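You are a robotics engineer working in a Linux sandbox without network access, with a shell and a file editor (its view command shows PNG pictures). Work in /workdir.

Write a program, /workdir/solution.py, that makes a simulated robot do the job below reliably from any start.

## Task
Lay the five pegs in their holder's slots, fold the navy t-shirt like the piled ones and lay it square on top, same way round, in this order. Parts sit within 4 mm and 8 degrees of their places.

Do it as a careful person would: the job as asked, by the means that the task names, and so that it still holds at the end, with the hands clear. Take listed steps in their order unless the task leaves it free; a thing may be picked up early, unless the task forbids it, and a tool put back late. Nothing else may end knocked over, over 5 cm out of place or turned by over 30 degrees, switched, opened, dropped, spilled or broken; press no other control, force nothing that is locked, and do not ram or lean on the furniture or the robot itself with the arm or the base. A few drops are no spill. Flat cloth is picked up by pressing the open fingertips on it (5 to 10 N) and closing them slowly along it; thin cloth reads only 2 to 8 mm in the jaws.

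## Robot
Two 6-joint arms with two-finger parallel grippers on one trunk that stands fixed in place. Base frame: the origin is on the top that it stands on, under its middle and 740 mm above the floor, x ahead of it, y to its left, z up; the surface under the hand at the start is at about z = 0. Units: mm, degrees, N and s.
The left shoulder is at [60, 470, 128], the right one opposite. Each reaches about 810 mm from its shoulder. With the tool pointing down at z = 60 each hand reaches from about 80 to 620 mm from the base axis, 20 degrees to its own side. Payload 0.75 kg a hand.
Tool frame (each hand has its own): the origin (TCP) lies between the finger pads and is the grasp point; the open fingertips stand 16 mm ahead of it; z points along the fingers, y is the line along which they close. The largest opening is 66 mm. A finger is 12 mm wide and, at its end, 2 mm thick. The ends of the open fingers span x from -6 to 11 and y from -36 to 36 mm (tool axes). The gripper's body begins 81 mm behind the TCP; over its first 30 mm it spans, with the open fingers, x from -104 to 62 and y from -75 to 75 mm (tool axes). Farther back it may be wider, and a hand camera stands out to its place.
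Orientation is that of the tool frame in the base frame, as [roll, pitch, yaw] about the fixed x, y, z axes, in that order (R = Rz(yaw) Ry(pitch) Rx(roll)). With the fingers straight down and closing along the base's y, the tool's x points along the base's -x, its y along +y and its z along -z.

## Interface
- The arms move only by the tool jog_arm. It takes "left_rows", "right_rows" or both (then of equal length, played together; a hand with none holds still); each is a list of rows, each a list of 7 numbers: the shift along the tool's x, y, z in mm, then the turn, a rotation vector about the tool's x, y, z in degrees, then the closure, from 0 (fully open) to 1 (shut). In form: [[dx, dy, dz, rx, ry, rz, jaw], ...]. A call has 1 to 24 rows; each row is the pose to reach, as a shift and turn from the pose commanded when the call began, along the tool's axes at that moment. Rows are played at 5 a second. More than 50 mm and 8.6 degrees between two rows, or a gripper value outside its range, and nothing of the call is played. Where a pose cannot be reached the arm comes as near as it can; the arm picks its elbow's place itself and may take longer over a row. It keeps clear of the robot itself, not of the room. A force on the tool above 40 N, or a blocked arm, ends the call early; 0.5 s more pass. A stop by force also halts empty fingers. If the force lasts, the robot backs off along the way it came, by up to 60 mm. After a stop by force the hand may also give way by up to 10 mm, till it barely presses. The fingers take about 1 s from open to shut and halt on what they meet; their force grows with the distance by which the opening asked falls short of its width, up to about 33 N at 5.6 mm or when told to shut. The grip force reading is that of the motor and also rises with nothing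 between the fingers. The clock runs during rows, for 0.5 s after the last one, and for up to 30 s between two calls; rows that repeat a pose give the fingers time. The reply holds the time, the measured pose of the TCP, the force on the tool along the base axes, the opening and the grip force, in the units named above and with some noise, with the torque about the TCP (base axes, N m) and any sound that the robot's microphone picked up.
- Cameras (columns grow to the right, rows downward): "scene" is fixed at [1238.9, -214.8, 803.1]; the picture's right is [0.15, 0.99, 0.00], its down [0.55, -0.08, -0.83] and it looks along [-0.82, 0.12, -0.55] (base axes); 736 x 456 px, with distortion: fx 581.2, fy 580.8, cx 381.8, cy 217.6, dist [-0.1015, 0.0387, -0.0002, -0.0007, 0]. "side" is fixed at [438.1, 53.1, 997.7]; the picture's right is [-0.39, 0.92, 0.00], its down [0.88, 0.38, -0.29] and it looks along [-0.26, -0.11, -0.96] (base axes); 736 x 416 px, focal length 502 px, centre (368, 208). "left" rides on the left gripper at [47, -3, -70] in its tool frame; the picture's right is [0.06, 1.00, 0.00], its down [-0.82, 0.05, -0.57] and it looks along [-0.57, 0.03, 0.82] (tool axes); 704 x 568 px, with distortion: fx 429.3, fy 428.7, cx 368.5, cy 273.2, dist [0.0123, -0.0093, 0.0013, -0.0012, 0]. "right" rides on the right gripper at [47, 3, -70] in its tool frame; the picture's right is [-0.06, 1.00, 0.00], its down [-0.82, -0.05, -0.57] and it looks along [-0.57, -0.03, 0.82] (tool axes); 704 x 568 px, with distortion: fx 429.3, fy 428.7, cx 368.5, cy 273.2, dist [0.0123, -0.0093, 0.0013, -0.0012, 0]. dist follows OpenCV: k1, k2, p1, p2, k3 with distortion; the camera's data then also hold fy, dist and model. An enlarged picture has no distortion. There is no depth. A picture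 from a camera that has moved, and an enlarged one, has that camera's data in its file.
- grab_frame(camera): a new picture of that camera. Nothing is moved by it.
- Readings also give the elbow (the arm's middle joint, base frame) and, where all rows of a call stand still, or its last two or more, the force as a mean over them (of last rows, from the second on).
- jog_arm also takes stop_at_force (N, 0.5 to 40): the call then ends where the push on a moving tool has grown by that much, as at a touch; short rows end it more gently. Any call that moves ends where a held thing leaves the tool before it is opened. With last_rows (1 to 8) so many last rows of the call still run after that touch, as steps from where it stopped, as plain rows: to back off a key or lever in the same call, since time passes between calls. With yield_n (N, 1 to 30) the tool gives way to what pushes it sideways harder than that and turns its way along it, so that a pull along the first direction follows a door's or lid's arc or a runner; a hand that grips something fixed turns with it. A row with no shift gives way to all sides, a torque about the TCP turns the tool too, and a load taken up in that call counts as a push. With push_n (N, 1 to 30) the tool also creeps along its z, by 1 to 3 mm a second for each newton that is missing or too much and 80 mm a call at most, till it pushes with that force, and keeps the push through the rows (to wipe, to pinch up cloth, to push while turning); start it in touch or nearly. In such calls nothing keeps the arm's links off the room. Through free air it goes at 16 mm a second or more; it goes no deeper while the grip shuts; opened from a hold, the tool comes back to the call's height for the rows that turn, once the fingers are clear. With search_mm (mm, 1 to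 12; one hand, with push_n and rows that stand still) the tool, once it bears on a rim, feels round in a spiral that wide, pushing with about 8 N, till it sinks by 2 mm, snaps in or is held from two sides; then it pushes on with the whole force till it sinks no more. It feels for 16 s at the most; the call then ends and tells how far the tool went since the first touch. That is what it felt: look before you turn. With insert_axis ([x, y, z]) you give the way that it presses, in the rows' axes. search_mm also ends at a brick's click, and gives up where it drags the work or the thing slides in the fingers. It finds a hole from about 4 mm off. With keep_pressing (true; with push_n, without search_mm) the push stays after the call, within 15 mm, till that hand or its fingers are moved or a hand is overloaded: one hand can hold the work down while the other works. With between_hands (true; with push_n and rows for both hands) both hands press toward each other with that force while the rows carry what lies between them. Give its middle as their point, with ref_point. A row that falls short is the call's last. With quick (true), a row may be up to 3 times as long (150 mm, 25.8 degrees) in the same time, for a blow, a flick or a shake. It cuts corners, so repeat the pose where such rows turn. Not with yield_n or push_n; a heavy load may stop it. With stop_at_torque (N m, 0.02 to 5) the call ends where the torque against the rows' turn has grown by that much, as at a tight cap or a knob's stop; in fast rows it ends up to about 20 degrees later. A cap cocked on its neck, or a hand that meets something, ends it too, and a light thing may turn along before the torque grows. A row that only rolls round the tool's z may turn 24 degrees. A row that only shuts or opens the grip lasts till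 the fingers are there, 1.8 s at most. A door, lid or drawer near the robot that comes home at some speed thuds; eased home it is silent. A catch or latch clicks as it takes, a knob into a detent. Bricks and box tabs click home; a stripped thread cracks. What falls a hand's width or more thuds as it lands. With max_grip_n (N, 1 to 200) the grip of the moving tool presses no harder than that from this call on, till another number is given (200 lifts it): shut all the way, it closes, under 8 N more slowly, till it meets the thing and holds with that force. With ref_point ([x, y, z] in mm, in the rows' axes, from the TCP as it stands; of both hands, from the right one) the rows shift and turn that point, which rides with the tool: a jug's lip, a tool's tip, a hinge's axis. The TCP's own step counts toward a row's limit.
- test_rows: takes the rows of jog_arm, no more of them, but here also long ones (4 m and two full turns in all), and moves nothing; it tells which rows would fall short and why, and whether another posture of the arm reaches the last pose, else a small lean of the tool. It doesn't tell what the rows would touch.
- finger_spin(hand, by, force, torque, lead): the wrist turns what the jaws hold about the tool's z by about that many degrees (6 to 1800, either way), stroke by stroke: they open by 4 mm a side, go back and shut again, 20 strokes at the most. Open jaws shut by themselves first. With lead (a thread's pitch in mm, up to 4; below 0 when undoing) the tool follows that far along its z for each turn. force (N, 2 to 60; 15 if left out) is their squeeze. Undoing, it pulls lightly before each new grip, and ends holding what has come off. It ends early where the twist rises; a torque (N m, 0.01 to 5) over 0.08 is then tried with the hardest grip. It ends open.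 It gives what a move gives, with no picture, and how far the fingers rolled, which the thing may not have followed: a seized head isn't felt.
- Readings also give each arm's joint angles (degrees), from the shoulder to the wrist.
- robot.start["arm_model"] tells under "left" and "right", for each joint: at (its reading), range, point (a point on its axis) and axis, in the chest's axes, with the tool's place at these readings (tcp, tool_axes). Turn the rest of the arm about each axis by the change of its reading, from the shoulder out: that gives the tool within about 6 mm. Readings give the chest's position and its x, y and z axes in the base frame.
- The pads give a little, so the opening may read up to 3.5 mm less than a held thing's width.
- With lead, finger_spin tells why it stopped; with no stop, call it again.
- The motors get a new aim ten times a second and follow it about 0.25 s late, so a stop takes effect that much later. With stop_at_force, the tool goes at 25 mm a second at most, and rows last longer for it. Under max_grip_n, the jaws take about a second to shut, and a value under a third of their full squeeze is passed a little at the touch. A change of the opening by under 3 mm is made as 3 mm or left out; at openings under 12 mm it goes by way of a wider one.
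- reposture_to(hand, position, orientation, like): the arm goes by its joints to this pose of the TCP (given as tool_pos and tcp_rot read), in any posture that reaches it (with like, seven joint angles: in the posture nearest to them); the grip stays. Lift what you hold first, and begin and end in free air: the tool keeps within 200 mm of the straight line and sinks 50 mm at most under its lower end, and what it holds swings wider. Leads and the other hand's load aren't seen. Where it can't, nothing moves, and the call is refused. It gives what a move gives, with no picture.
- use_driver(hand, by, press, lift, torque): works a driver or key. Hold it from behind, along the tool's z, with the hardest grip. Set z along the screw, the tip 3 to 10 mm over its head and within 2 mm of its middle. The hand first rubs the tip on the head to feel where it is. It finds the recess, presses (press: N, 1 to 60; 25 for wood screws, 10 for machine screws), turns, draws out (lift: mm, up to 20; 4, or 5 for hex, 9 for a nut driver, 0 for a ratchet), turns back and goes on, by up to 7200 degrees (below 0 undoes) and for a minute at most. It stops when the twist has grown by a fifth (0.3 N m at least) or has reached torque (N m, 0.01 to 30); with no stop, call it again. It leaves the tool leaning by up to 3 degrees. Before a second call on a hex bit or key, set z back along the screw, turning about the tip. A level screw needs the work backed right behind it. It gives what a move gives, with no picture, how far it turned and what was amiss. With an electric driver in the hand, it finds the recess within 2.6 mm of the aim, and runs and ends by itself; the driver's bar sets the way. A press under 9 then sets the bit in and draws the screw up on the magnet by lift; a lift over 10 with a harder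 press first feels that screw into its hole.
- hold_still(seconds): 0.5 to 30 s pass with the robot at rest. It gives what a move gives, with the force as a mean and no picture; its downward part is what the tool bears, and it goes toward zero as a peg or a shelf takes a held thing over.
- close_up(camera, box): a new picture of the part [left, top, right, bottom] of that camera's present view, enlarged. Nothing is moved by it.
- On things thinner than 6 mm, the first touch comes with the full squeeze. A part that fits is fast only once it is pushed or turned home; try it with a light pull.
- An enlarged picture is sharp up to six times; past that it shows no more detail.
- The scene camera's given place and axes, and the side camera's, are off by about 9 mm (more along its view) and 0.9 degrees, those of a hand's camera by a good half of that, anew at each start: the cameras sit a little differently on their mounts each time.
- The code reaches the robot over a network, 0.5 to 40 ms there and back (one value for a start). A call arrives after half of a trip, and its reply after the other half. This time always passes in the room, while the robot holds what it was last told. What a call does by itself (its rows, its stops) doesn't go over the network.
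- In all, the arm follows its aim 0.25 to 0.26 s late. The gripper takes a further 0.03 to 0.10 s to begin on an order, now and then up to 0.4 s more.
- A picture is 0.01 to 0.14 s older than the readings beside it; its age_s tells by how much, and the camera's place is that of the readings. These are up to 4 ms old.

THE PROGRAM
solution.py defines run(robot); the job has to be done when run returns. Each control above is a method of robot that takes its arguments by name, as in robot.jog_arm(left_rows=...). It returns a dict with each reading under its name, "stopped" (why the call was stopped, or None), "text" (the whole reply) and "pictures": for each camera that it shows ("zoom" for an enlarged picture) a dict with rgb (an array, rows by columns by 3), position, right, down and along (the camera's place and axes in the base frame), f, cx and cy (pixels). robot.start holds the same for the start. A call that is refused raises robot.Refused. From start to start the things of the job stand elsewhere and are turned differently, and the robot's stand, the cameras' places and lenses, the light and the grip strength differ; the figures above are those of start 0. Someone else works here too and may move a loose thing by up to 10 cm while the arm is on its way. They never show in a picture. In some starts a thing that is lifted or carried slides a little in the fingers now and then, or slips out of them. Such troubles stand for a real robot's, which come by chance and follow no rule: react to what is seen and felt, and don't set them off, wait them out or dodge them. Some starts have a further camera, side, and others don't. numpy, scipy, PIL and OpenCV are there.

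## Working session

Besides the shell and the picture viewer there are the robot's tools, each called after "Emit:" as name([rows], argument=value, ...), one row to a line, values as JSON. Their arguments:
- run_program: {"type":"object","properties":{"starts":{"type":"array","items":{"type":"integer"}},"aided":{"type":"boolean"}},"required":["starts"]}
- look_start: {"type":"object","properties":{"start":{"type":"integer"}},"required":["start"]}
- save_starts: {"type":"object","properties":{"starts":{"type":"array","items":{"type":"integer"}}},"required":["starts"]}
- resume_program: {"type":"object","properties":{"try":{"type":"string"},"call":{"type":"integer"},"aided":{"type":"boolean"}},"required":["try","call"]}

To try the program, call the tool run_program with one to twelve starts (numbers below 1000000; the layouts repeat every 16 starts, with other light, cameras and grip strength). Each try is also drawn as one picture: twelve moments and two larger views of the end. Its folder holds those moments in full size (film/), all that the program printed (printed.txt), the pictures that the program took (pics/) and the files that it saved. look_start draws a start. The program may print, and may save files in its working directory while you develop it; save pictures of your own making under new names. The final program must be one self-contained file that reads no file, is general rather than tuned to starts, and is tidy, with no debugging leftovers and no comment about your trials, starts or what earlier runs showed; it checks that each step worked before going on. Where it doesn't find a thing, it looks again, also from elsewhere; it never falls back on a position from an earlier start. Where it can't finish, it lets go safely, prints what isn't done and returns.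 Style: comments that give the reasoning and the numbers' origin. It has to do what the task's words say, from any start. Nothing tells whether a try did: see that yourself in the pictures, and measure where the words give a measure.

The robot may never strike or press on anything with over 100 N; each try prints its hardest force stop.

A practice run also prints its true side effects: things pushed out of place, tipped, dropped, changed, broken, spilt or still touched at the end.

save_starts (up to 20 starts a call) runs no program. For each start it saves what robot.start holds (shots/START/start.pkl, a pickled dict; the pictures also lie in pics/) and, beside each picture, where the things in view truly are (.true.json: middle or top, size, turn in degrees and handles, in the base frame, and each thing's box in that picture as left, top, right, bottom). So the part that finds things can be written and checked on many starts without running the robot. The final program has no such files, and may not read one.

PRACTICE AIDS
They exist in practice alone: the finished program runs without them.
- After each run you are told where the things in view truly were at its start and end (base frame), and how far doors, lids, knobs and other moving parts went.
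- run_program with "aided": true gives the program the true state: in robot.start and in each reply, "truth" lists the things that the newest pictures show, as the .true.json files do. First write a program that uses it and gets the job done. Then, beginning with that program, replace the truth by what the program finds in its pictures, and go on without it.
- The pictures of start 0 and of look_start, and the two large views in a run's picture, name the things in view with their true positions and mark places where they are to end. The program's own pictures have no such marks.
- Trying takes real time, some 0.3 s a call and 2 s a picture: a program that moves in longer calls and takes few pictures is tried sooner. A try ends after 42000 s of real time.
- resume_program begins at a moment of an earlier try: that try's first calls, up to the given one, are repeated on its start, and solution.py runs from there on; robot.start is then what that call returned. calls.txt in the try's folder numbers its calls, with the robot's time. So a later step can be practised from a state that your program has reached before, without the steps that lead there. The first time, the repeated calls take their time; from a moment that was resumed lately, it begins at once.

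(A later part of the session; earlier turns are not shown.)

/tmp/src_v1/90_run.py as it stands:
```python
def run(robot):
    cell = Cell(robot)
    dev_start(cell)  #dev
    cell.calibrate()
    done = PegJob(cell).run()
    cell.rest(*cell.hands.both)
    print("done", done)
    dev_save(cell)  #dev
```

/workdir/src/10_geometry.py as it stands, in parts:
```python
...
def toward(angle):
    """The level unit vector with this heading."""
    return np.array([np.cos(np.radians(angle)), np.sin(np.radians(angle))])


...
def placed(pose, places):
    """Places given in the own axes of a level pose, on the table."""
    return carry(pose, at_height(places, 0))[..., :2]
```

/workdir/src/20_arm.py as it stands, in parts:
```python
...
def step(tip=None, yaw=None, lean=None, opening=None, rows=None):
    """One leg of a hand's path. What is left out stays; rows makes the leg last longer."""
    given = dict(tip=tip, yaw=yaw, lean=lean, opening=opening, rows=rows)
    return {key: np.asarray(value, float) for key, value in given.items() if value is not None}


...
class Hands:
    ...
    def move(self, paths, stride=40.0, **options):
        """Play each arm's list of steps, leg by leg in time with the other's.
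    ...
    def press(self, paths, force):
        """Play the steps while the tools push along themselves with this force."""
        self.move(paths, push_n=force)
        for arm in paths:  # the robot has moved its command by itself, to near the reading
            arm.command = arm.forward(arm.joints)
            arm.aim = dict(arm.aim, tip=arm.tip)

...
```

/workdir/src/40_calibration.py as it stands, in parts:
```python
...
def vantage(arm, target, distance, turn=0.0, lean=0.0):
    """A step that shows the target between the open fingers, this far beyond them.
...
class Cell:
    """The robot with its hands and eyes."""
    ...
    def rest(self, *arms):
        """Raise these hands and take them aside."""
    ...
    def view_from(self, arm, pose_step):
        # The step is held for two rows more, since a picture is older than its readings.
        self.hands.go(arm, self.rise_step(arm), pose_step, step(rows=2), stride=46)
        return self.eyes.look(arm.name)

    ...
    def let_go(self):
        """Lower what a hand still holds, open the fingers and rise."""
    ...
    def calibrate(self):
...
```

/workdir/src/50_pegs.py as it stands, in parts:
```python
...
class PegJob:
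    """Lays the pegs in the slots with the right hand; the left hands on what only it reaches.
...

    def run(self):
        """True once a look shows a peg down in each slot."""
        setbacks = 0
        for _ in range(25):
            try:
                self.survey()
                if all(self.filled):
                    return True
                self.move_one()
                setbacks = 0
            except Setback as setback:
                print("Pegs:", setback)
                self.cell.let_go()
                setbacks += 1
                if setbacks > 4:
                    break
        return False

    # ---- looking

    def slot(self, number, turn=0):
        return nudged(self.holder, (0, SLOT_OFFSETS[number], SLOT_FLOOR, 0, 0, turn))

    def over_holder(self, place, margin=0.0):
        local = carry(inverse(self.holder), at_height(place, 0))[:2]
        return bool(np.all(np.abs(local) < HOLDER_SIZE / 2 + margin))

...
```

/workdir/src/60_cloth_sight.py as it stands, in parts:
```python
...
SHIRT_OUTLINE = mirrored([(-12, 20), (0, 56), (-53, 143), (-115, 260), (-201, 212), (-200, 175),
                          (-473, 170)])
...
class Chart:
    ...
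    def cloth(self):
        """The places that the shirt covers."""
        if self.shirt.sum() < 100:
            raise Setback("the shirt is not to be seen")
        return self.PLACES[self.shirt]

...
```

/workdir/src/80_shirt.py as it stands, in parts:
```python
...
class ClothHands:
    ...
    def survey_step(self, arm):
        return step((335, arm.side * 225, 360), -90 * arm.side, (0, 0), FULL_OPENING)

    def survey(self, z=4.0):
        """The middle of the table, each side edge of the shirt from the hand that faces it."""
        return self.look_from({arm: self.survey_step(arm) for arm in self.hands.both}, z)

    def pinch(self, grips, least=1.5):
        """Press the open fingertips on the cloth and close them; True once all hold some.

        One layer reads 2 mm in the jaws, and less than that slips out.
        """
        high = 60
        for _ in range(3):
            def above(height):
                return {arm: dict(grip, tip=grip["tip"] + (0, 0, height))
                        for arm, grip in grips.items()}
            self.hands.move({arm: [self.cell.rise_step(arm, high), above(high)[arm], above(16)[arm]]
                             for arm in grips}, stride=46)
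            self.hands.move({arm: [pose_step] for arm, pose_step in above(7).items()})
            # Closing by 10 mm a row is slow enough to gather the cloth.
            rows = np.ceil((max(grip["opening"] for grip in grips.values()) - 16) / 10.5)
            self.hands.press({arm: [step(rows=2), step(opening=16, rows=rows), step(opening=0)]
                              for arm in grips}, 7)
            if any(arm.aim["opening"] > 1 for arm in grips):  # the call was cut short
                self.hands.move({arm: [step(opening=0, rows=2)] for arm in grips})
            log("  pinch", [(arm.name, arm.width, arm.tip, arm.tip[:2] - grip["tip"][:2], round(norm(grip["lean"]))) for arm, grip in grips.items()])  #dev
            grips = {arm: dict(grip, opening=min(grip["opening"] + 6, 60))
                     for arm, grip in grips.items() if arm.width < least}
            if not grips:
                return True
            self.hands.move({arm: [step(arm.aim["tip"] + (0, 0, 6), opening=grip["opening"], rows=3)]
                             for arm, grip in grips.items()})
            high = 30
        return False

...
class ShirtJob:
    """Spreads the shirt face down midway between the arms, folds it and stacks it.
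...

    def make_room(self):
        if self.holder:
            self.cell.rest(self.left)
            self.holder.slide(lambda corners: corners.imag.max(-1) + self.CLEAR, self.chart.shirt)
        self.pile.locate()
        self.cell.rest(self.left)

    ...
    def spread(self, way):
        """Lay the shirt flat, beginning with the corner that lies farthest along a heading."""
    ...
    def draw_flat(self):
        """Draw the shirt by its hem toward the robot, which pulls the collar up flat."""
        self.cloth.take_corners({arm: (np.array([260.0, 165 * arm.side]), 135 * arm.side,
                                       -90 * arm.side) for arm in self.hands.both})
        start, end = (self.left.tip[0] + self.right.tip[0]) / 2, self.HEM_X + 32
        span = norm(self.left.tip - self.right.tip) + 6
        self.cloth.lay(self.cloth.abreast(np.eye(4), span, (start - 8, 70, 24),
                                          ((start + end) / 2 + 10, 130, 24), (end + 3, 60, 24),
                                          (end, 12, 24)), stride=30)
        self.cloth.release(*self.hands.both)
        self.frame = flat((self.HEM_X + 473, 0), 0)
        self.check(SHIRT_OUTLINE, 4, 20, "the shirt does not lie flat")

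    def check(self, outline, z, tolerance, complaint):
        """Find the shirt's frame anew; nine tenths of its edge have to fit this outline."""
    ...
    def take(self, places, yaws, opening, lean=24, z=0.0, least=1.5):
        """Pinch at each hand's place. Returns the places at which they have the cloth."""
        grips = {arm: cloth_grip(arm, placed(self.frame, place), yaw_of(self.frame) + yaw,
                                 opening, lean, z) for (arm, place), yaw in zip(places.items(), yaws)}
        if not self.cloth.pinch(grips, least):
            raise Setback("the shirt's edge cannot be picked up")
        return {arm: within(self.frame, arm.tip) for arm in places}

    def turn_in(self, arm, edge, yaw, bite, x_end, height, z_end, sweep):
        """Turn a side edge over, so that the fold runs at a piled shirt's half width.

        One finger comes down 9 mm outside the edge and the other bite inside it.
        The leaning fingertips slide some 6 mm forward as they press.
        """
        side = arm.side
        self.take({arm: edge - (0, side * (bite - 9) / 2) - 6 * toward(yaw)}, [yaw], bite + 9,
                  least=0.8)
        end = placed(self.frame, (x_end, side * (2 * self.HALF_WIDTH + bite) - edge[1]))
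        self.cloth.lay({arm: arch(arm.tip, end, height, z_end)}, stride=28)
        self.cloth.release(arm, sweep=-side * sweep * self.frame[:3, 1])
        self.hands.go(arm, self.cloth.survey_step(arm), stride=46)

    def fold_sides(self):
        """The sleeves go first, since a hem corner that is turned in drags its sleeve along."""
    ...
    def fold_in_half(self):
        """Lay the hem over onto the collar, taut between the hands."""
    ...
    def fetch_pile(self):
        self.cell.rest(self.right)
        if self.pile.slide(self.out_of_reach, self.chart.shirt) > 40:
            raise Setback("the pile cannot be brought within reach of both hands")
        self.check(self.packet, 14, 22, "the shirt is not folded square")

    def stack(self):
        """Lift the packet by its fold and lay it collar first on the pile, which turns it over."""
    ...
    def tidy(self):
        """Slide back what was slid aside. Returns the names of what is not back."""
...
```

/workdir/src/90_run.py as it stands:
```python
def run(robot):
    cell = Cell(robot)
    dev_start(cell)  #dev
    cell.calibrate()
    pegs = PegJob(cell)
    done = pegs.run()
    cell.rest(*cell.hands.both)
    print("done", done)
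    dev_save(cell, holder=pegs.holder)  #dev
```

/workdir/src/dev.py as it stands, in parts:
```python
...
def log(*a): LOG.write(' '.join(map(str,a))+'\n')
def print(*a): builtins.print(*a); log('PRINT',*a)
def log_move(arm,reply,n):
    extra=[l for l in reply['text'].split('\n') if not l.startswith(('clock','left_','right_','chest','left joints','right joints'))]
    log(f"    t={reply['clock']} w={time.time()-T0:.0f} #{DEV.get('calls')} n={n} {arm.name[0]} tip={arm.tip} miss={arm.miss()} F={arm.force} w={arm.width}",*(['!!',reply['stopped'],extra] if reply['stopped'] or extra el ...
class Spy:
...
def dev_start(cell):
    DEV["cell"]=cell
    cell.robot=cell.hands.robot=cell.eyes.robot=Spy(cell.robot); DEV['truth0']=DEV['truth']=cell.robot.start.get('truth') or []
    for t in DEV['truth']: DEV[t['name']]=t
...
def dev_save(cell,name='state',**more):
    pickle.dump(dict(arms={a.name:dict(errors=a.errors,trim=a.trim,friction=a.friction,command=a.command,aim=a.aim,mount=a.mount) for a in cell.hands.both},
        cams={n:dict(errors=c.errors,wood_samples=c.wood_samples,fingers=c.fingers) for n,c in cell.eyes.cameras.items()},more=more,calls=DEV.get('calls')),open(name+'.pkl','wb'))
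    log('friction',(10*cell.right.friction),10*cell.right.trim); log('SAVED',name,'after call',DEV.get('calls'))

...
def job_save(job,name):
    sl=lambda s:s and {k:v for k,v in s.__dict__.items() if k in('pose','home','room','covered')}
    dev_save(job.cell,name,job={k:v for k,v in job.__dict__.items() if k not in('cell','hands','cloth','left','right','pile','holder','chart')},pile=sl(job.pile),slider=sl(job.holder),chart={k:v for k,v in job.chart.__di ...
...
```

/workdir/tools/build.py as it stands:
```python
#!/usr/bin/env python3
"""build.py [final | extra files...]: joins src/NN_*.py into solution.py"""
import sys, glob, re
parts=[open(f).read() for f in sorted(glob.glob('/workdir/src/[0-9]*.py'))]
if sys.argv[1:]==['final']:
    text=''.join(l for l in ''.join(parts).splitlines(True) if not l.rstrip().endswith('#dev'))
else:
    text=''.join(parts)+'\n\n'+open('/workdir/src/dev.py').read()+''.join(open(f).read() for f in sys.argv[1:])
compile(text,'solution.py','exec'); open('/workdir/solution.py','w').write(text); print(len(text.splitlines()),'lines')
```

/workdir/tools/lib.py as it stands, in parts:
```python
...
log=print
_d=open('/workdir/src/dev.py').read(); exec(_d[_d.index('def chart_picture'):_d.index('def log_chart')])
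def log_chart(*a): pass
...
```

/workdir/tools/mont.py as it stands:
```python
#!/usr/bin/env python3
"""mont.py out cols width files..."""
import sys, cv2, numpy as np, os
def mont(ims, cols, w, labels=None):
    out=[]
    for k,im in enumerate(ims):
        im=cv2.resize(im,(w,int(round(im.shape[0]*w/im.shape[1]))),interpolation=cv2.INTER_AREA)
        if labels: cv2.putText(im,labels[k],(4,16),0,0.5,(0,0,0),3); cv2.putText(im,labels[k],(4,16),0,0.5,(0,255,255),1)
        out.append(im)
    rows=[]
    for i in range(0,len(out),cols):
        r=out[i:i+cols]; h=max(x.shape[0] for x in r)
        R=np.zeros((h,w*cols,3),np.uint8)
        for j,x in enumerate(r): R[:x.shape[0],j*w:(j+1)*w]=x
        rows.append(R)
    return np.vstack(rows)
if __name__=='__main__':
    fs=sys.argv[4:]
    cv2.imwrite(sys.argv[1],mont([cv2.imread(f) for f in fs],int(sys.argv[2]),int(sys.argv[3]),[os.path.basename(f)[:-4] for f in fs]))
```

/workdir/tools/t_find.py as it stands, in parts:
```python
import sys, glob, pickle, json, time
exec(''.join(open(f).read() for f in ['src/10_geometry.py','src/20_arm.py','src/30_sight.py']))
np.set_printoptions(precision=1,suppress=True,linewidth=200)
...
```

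```bash
cd /workdir && sed -n 1,175p src/30_sight.py; cat tools/show.sh tools/pic.py
```

```text
# ------------------------------------------------------------------ pictures

def picture_pose(picture):
    pose = frame(picture["position"])
    axes = np.column_stack([picture["right"], picture["down"], picture["along"]])
    pose[:3, :3] = Rotation.from_matrix(axes).as_matrix()
    return pose


def blurred(image, sigma):
    return cv2.GaussianBlur(np.asarray(image, np.float32), (0, 0), sigma)


def disc(radius):
    return cv2.getStructuringElement(cv2.MORPH_ELLIPSE, (2 * radius + 1,) * 2)


def grown(mask, radius):
    return cv2.dilate(mask.astype(np.uint8), disc(radius)) > 0


class Camera:
    """A camera with what has been learnt about it: its errors and its colour of wood."""

    def __init__(self, name, arm=None):
        self.name, self.arm = name, arm
        # A hand camera's errors are its arm's; the fixed one is off by 9 mm and 0.9 degrees.
        self.errors = arm.errors if arm else np.zeros(6)
        self.error_sizes = Arm.ERROR_SIZES if arm else np.array([8, 8, 14, 0.8, 0.8, 0.8])
        self.wood_samples = []
        self.fingers = None  # the pixels that the open fingers hide

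    def learn_wood(self, view):
        """The table is the only large thing with clearly less blue than red."""
        wood = (view.blueness < -0.45) & (view.smooth[..., 1] > 60)
        if wood.mean() > 0.1:
            self.wood_samples.append([np.median(view.redness[wood]),
                                      np.median(view.blueness[wood])])

    @property
    def wood(self):
        return np.median(self.wood_samples or [[0.28, -0.75]], axis=0)


class View:
    """One picture: its geometry, and its pixels sorted by colour.

    Exposure and colour cast differ between cameras, so colours are told apart by the
    logarithms of channel ratios, counted from those of the wood in the same camera.
    """

    def __init__(self, camera, picture):
        self.camera = camera
        self.rgb = picture["rgb"]
        self.matrix = np.array([[picture["f"], 0, picture["cx"]],
                                [0, picture.get("fy", picture["f"]), picture["cy"]], [0, 0, 1]])
        self.distortion = np.array(picture.get("dist", np.zeros(5)), float)
        self.given = picture_pose(picture)
        if camera.arm:
            self.joints = camera.arm.joints_for(self.given @ inverse(camera.arm.mount))
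            self.torques = weight_torques(self.joints)
        self.place()

    def pose_with(self, errors):
        arm = self.camera.arm
        if not arm:
            return nudged(self.given, errors)
        return nudged(arm.true_pose(self.joints, self.torques, errors) @ arm.mount, errors[15:])

    def place(self):
        """Apply the camera's errors as now known."""
        self.pose = self.pose_with(self.camera.errors)

    @property
    def tool(self):
        """The pose of the tool that carried the camera."""
        return self.camera.arm.true_pose(self.joints, self.torques, self.camera.errors)

    def project(self, points, pose=None):
        """Pixels of points; what lies behind or far beside the camera lands far outside."""
        pose = self.pose if pose is None else pose
        local = (np.asarray(points, float) - pose[:3, 3]) @ pose[:3, :3]
        depth = np.maximum(local[..., 2], 1e-3)
        x, y = np.clip(local[..., 0] / depth, -1.5, 1.5), np.clip(local[..., 1] / depth, -1.5, 1.5)
        k1, k2, p1, p2 = self.distortion[:4]
        square = x * x + y * y
        gain = 1 + k1 * square + k2 * square ** 2
        bent = np.stack([x * gain + 2 * p1 * x * y + p2 * (square + 2 * x * x),
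                         y * gain + p1 * (square + 2 * y * y) + 2 * p2 * x * y], -1)
        return bent * np.diag(self.matrix)[:2] + self.matrix[:2, 2]

    def locate(self, pixels, z):
        """Where the pixels' rays meet the level z."""
        pixels = np.asarray(pixels, float).reshape(-1, 1, 2)
        rays = at_height(cv2.undistortPoints(pixels, self.matrix, self.distortion)[:, 0], 1)
        rays = rays @ self.pose[:3, :3].T
        eye = self.pose[:3, 3]
        return eye + rays * ((z - eye[2]) / np.minimum(rays[:, 2], -1e-3))[:, None]

    def pixels_per_mm(self, point):
        return self.matrix[0, 0] / max(20.0, (point - self.pose[:3, 3]) @ self.pose[:3, 2])

    def sample(self, image, points):
        """The image's values at a grid of points; zero outside the picture."""
        pixels = self.project(points).astype(np.float32)
        return cv2.remap(np.asarray(image, np.float32), pixels[..., 0], pixels[..., 1],
                         cv2.INTER_LINEAR)

    @cached_property
    def smooth(self):
        return blurred(self.rgb, 0.7) + 4  # the 4 keeps grain in the dark from making colour

    @cached_property
    def redness(self):
        return np.log(self.smooth[..., 0] / self.smooth[..., 1])

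    @cached_property
    def blueness(self):
        return np.log(self.smooth[..., 2] / self.smooth[..., 0])

    @cached_property
    def brightness(self):
        """About 1 for wood, 0.3 for the navy cloth and 0.2 for the black arms."""
        red = self.smooth[..., 0]
        return red / np.percentile(red[::4, ::4], 90)

    @cached_property
    def lit(self):
        return self.brightness > 0.26

    @cached_property
    def orange(self):
        """From 0 for wood to 1 for a peg, which is about 0.45 redder."""
        return np.clip((self.redness - self.camera.wood[0] - 0.1) / 0.25, 0, 1) * self.lit

    @cached_property
    def pale_orange(self):
        """The same for a peg off the wood, whose faces pale where they mirror the holder."""
        return np.clip((self.redness - self.camera.wood[0] - 0.04) / 0.15, 0, 1) * self.lit

    @cached_property
    def grey(self):
        """The holder and the top of the pile, which are about 0.55 bluer than wood."""
        return (self.blueness > self.camera.wood[1] + 0.3) & self.lit & ~self.navy

    @cached_property
    def navy(self):
        """The shirt is 0.9 bluer than wood, and 0.7 in its shadows; the arms reach 0.6."""
        bluer = blurred(self.blueness, 0.8) - self.camera.wood[1]
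        return (bluer > 0.8) | ((bluer > 0.65) & (self.brightness < 0.5))

    @cached_property
    def wood(self):
        """The table; the floor beneath it is 0.2 bluer, and the bench beside it redder."""
        bluer = blurred(self.blueness, 0.8) - self.camera.wood[1]
        return (bluer < 0.14) & self.lit & (self.orange < 0.3)

    @cached_property
    def clear(self):
        """Where neither the fingers nor an arm hide the table."""
        fingers = False if self.camera.fingers is None else self.camera.fingers
        return (self.lit | self.navy) & np.logical_not(fingers)


# ------------------------------------------------- finding pegs and the holder

# Both as measured in the hand camera. The holder's x runs along its slots.
HOLDER_SIZE = np.array([92.0, 176.0])
RIM = 15.0
SLOT_SIZE = np.array([80.0, 26.0])
SLOT_OFFSETS = 34.0 * np.arange(-2, 3)
SLOT_FLOOR = 6.0
# A peg lies on its side, nose along +x. Its silhouette is made of the jaws and the two
# prongs, each convex and 13 mm high; its core holds the grey spring, gaps and pale faces.
PEG_LENGTH, PEG_HEIGHT = 76.2, 16.0
#!/bin/bash
# show.sh [cols] [width]: log + pictures of the newest run
cd /workdir; r=$(ls runs | sort | tail -1); date; echo $r; cut -c1-${CUT:-190} runs/$r/log.txt | grep -v "^friction\|^    pic" ; python3 tools/pic.py $r ${1:-3} ${2:-620} 0-9999
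#!/usr/bin/env python3
"""pic.py run cols width call... : montage of the pictures taken at these call numbers (a-b ranges allowed)"""
import sys, glob, re, cv2
sys.path.insert(0,'/workdir/tools')
from mont import mont
def pics(run):
    d=f'/workdir/runs/{run}'
    calls=[int(l.split()[1]) for l in open(d+'/log.txt') if l.strip().startswith('pic ')]
    fs=[f for f in sorted(glob.glob(d+'/pics/*.png'),key=lambda f:int(f.split('/')[-1].split('_')[0])) if not f.split('/')[-1].startswith('000')]
    return dict(zip(calls,fs[-len(calls):] if len(fs)>len(calls) else fs))
if __name__=='__main__':
    P=pics(sys.argv[1]); want=[]
    for a in sys.argv[4:]:
        lo,_,hi=a.partition('-'); want+=[c for c in P if int(lo)<=c<=int(hi or lo)]
    cv2.imwrite('/workdir/v/m.png',mont([cv2.imread(P[c]) for c in want],int(sys.argv[2]),int(sys.argv[3]),[str(c) for c in want])); print(want)
```

```bash
cd /workdir && nproc && python3 - <<'EOF'
import re
p='src/20_arm.py'; s=open(p).read()
s=s.replace('''        """Play the steps while the tools push along themselves with this force."""
        self.move(paths, push_n=force)
''','''        """Play the steps while the tools, which lean alike, push down with this force."""
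        down = np.mean([-arm.command[2, :3] for arm in paths], axis=0)
        self.move(paths, push_n=force, insert_axis=down.tolist())
''')
open(p,'w').write(s)
p='src/80_shirt.py'; s=open(p).read()
s=s.replace('''            self.hands.press({arm: [step(rows=2), step(opening=16, rows=rows), step(opening=0)]
                              for arm in grips}, 7)
            if any(arm.aim["opening"] > 1 for arm in grips):  # the call was cut short
                self.hands.move({arm: [step(opening=0, rows=2)] for arm in grips})
''','''            self.hands.press({arm: [step(rows=2), step(opening=16, rows=rows)] for arm in grips}, 7)
            self.hands.move({arm: [step(opening=0, rows=2)] for arm in grips})
''')
s=s.replace('''        One finger comes down 9 mm outside the edge and the other bite inside it.
        The leaning fingertips slide some 6 mm forward as they press.
        """
        side = arm.side
        self.take({arm: edge - (0, side * (bite - 9) / 2) - 6 * toward(yaw)}, [yaw], bite + 9,
                  least=0.8)
''','''        One finger comes down 9 mm outside the edge and the other bite inside it.
        """
        side = arm.side
        self.take({arm: edge - (0, side * (bite - 9) / 2)}, [yaw], bite + 9, least=0.8)
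''')
s=s.replace('''    def make_room(self):
''','''    def run(self):
        """True once a look shows the folded shirt square on the pile."""
        for way in (-90, -90, -135, -45, -90):
            try:
                self.make_room()
                dev_stage(self, "room")  #dev
                self.spread(way)
                dev_stage(self, "spread")  #dev
                self.fold_sides()
                dev_stage(self, "sides")  #dev
                self.fold_in_half()
                dev_stage(self, "half")  #dev
                self.fetch_pile()
                dev_stage(self, "fetch")  #dev
                self.stack()
                dev_stage(self, "stack")  #dev
                return True
            except Setback as setback:
                print("Shirt:", setback)
                self.cell.let_go()
                if dev_stage(self, "bad"): return False  #dev
                self.chart = self.cloth.survey()
        return False

    def make_room(self):
''')
open(p,'w').write(s)
open('src/90_run.py','w').write('''
# ------------------------------------------------------------------- the job

def run(robot):
    cell = Cell(robot)
    dev_start(cell)  #dev
    undone = ["laying the pegs in their slots", "folding the shirt and laying it on the pile"]
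    try:
        cell.calibrate()
        pegs = PegJob(cell)
        if pegs.run():
            undone.pop(0)
            dev_save(cell, holder=pegs.holder)  #dev
            shirt = ShirtJob(cell, pegs.holder)
            if shirt.run():
                undone.pop(0)
            undone += [f"sliding the {name} back" for name in shirt.tidy()]
    except (Setback, robot.Refused) as trouble:
        print("Stopped:", trouble)
        cell.let_go()
    cell.rest(*cell.hands.both)
    print("Not done: " + "; ".join(undone) if undone else "All done.")
''')
s=open('src/dev.py').read()
s+='''def dev_stage(job,name):
    DEV['bad']=DEV.get('bad',0)+(name=='bad'); log('==== DONE',name,'t',job.hands.clock,'w',round(time.time()-T0))
    job_save(job,name+(str(DEV['bad']) if DEV['bad'] else ''))
    return DEV['bad']>=DEV.get('max_bad',1)
'''
s=s.replace('''    extra=[l for l in reply['text'].split('\\n') if not l.startswith(('clock','left_','right_','chest','left joints','right joints'))]''','''    extra=[l for l in reply['text'].split('\\n') if not l.startswith(('clock','left_','right_','chest','left joints','right joints')) and 'stops so far' not in l]''')
open('src/dev.py','w').write(s)
EOF
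grep -h "stops so far" runs/037*/log.txt | head -3 | cut -c1-600; grep -n "pinch\|VARIANT" runs/037_start0/log.txt | cut -c1-260
```

```text
2
    t=432.8 w=881 #255 n=3 l tip=[144.4 234.7   4.4] miss=[-0.1 -2.  14.4] F=[1.6 1.1 5.8] w=33.9 !! stopped in row 3 (left hand): the force on the tool passed its limit at 45 N (the readings are from after the stop); the commanded pose is now the measured one ['stops so far: 1, the hardest at 45 N', 'stopped in row 3 (left hand): the force on the tool passed its limit at 45 N (the readings are from after the stop); the commanded pose is now the measured one']
    t=433.9 w=889 #256 n=3 l tip=[144.7 225.5   4.4] miss=[  0.2 -11.2  15.4] F=[-4.2  0.7 23. ] w=2.4 !! None ['stops so far: 1, the hardest at 45 N']
    t=435.8 w=902 #257 n=7 l tip=[113.5 158.   14.5] miss=[ 0.2 -0.3  0.5] F=[ 1.  -1.3  1. ] w=2.1 !! None ['stops so far: 1, the hardest at 45 N']
25:VARIANT 1 7.8
26:  pinch [('right', 2.8, array([ 394.7, -136.1,    5.1]), array([ 1.2, 10.4]), 24)]
34:VARIANT 2 2.5
36:  pinch [('left', 3.1, array([400.5, 304.4,   5.7]), array([ 5.7, -4.1]), 24)]
50:VARIANT 3 2.3
51:  pinch [('left', 2.4, array([144.7, 225.5,   4.4]), array([  0.2, -11.2]), 24)]
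58:VARIANT 1 2.4
59:  pinch [('right', 2.4, array([136.2, -62.3,   3. ]), array([-0.8,  5. ]), 24)]
78:VARIANT 2 2.1
81:  pinch [('left', 4.5, array([110.7, 181.4,   4.8]), array([ 6.5, -8.7]), 32), ('right', 3.8, array([94.2, -2.4,  3.7]), array([-3.6,  7.6]), 32)]
```

```bash
cd /workdir && python3 - <<'EOF'
p='src/80_shirt.py'; s=open(p).read()
s=s.replace('''        One finger comes down 9 mm outside the edge and the other bite inside it.
        """
        side = arm.side
        self.take({arm: edge - (0, side * (bite - 9) / 2)}, [yaw], bite + 9, least=0.8)
''','''        One finger comes down 9 mm outside the edge and the other bite inside it.
        The leaning fingertips slide some 6 mm forward as they press.
        """
        side = arm.side
        self.take({arm: edge - (0, side * (bite - 9) / 2) - 6 * toward(yaw)}, [yaw], bite + 9,
                  least=0.8)
''')
s=s.replace('''        self.check(SHIRT_OUTLINE, 4, 20, "the shirt does not lie flat")
''','''        self.check(SHIRT_OUTLINE, 4, 20, "the shirt does not lie flat")
        self.cell.view_from(self.left, vantage(self.left, placed(self.frame, (-30, 0)), 170) or self.cloth.survey_step(self.left))  #dev
''')
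open(p,'w').write(s)
EOF
python3 tools/build.py
```

```text
2224 lines
```

Emit:
run_program(starts=[8,10], aided=true)

```text
start 8: the program ran to its end; ended at 502 s after 305 calls; force stops 0; side effects: ft tee on the floor; picture: runs/038_start8/film.png
truly, at the start (base frame, mm): peg holder middle [375.0, -324.0, 8.0], turned 176.0 degrees; line peg middle [379.0, -74.0, 8.0], turned 19.0 degrees; line peg middle [503.0, 4.0, 8.0], turned 150.0 degrees; line peg middle [266.0, 80.0, 8.0], turned 125.0 degrees; line peg middle [240.0, -19.0, 8.0], turned 86.0 degrees; line peg middle [217.0, -120.0, 8.0], turned -73.0 degrees; navy t-shirt middle [278.0, 218.0, 26.0], its own corners (two of the hem, then the upper outer ends) [[333.0, 241.0, 6.0], [307.0, 194.0, 2.0], [268.0, 251.0, 1.0], [286.0, 75.0, 9.0]], the middle of its top edge [238.0, 180.0, 2.0], 20% lying open
truly, at the end (base frame, mm): peg holder middle [378.0, -313.0, 8.0], turned 176.0 degrees; line peg middle [373.0, -379.0, 14.0], turned -1.0 degrees; line peg middle [376.0, -347.0, 14.0], turned 176.0 degrees; line peg middle [382.0, -246.0, 14.0], turned -5.0 degrees; line peg middle [377.0, -313.0, 14.0], turned -4.0 degrees; line peg middle [380.0, -282.0, 14.0], turned 179.0 degrees; navy t-shirt middle [530.0, -15.0, -727.0], its own corners (two of the hem, then the upper outer ends) [[681.0, -154.0, -728.0], [661.0, 121.0, -728.0], [537.0, 203.0, -721.0], [484.0, -237.0, -733.0]], the middle of its top edge [470.0, -17.0, -739.0], 44% lying open; piled t-shirt middle [330.0, 520.0, 31.0], turned 84.0 degrees; piled t-shirt middle [322.0, 534.0, 10.0], turned 81.0 degrees
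Shirt: the left hand cannot reach the shirt
Not done: folding the shirt and laying it on the pile

start 10: the program ran to its end; ended at 509 s after 316 calls; force stops 0; side effects: ft tee on the floor; picture: runs/038_start10/film.png
truly, at the start (base frame, mm): peg holder middle [342.0, -311.0, 8.0], turned -73.0 degrees; line peg middle [424.0, 0.0, 8.0], turned 163.0 degrees; line peg middle [276.0, 25.0, 8.0], turned 81.0 degrees; line peg middle [312.0, -83.0, 8.0], turned 47.0 degrees; line peg middle [507.0, -131.0, 8.0], turned 138.0 degrees; line peg middle [460.0, 128.0, 8.0], turned 84.0 degrees; navy t-shirt middle [294.0, 239.0, 26.0], its own corners (two of the hem, then the upper outer ends) [[349.0, 263.0, 6.0], [323.0, 216.0, 2.0], [284.0, 272.0, 1.0], [299.0, 93.0, 7.0]], the middle of its top edge [255.0, 199.0, 2.0], 20% lying open
truly, at the end (base frame, mm): peg holder middle [345.0, -314.0, 8.0], turned -73.0 degrees; line peg middle [377.0, -305.0, 14.0], turned 107.0 degrees; line peg middle [344.0, -315.0, 14.0], turned 108.0 degrees; line peg middle [410.0, -295.0, 14.0], turned 107.0 degrees; line peg middle [314.0, -325.0, 14.0], turned -73.0 degrees; line peg middle [280.0, -335.0, 14.0], turned 108.0 degrees; navy t-shirt middle [514.0, 17.0, -724.0], its own corners (two of the hem, then the upper outer ends) [[600.0, -140.0, -722.0], [554.0, 150.0, -707.0], [524.0, 251.0, -739.0], [519.0, -214.0, -730.0]], the middle of its top edge [514.0, 24.0, -738.0], 35% lying open; piled t-shirt middle [317.0, 618.0, 31.0], turned 102.0 degrees; piled t-shirt middle [303.0, 616.0, 10.0], turned 99.0 degrees
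Shirt: the shirt is not to be seen
Not done: folding the shirt and laying it on the pile
```

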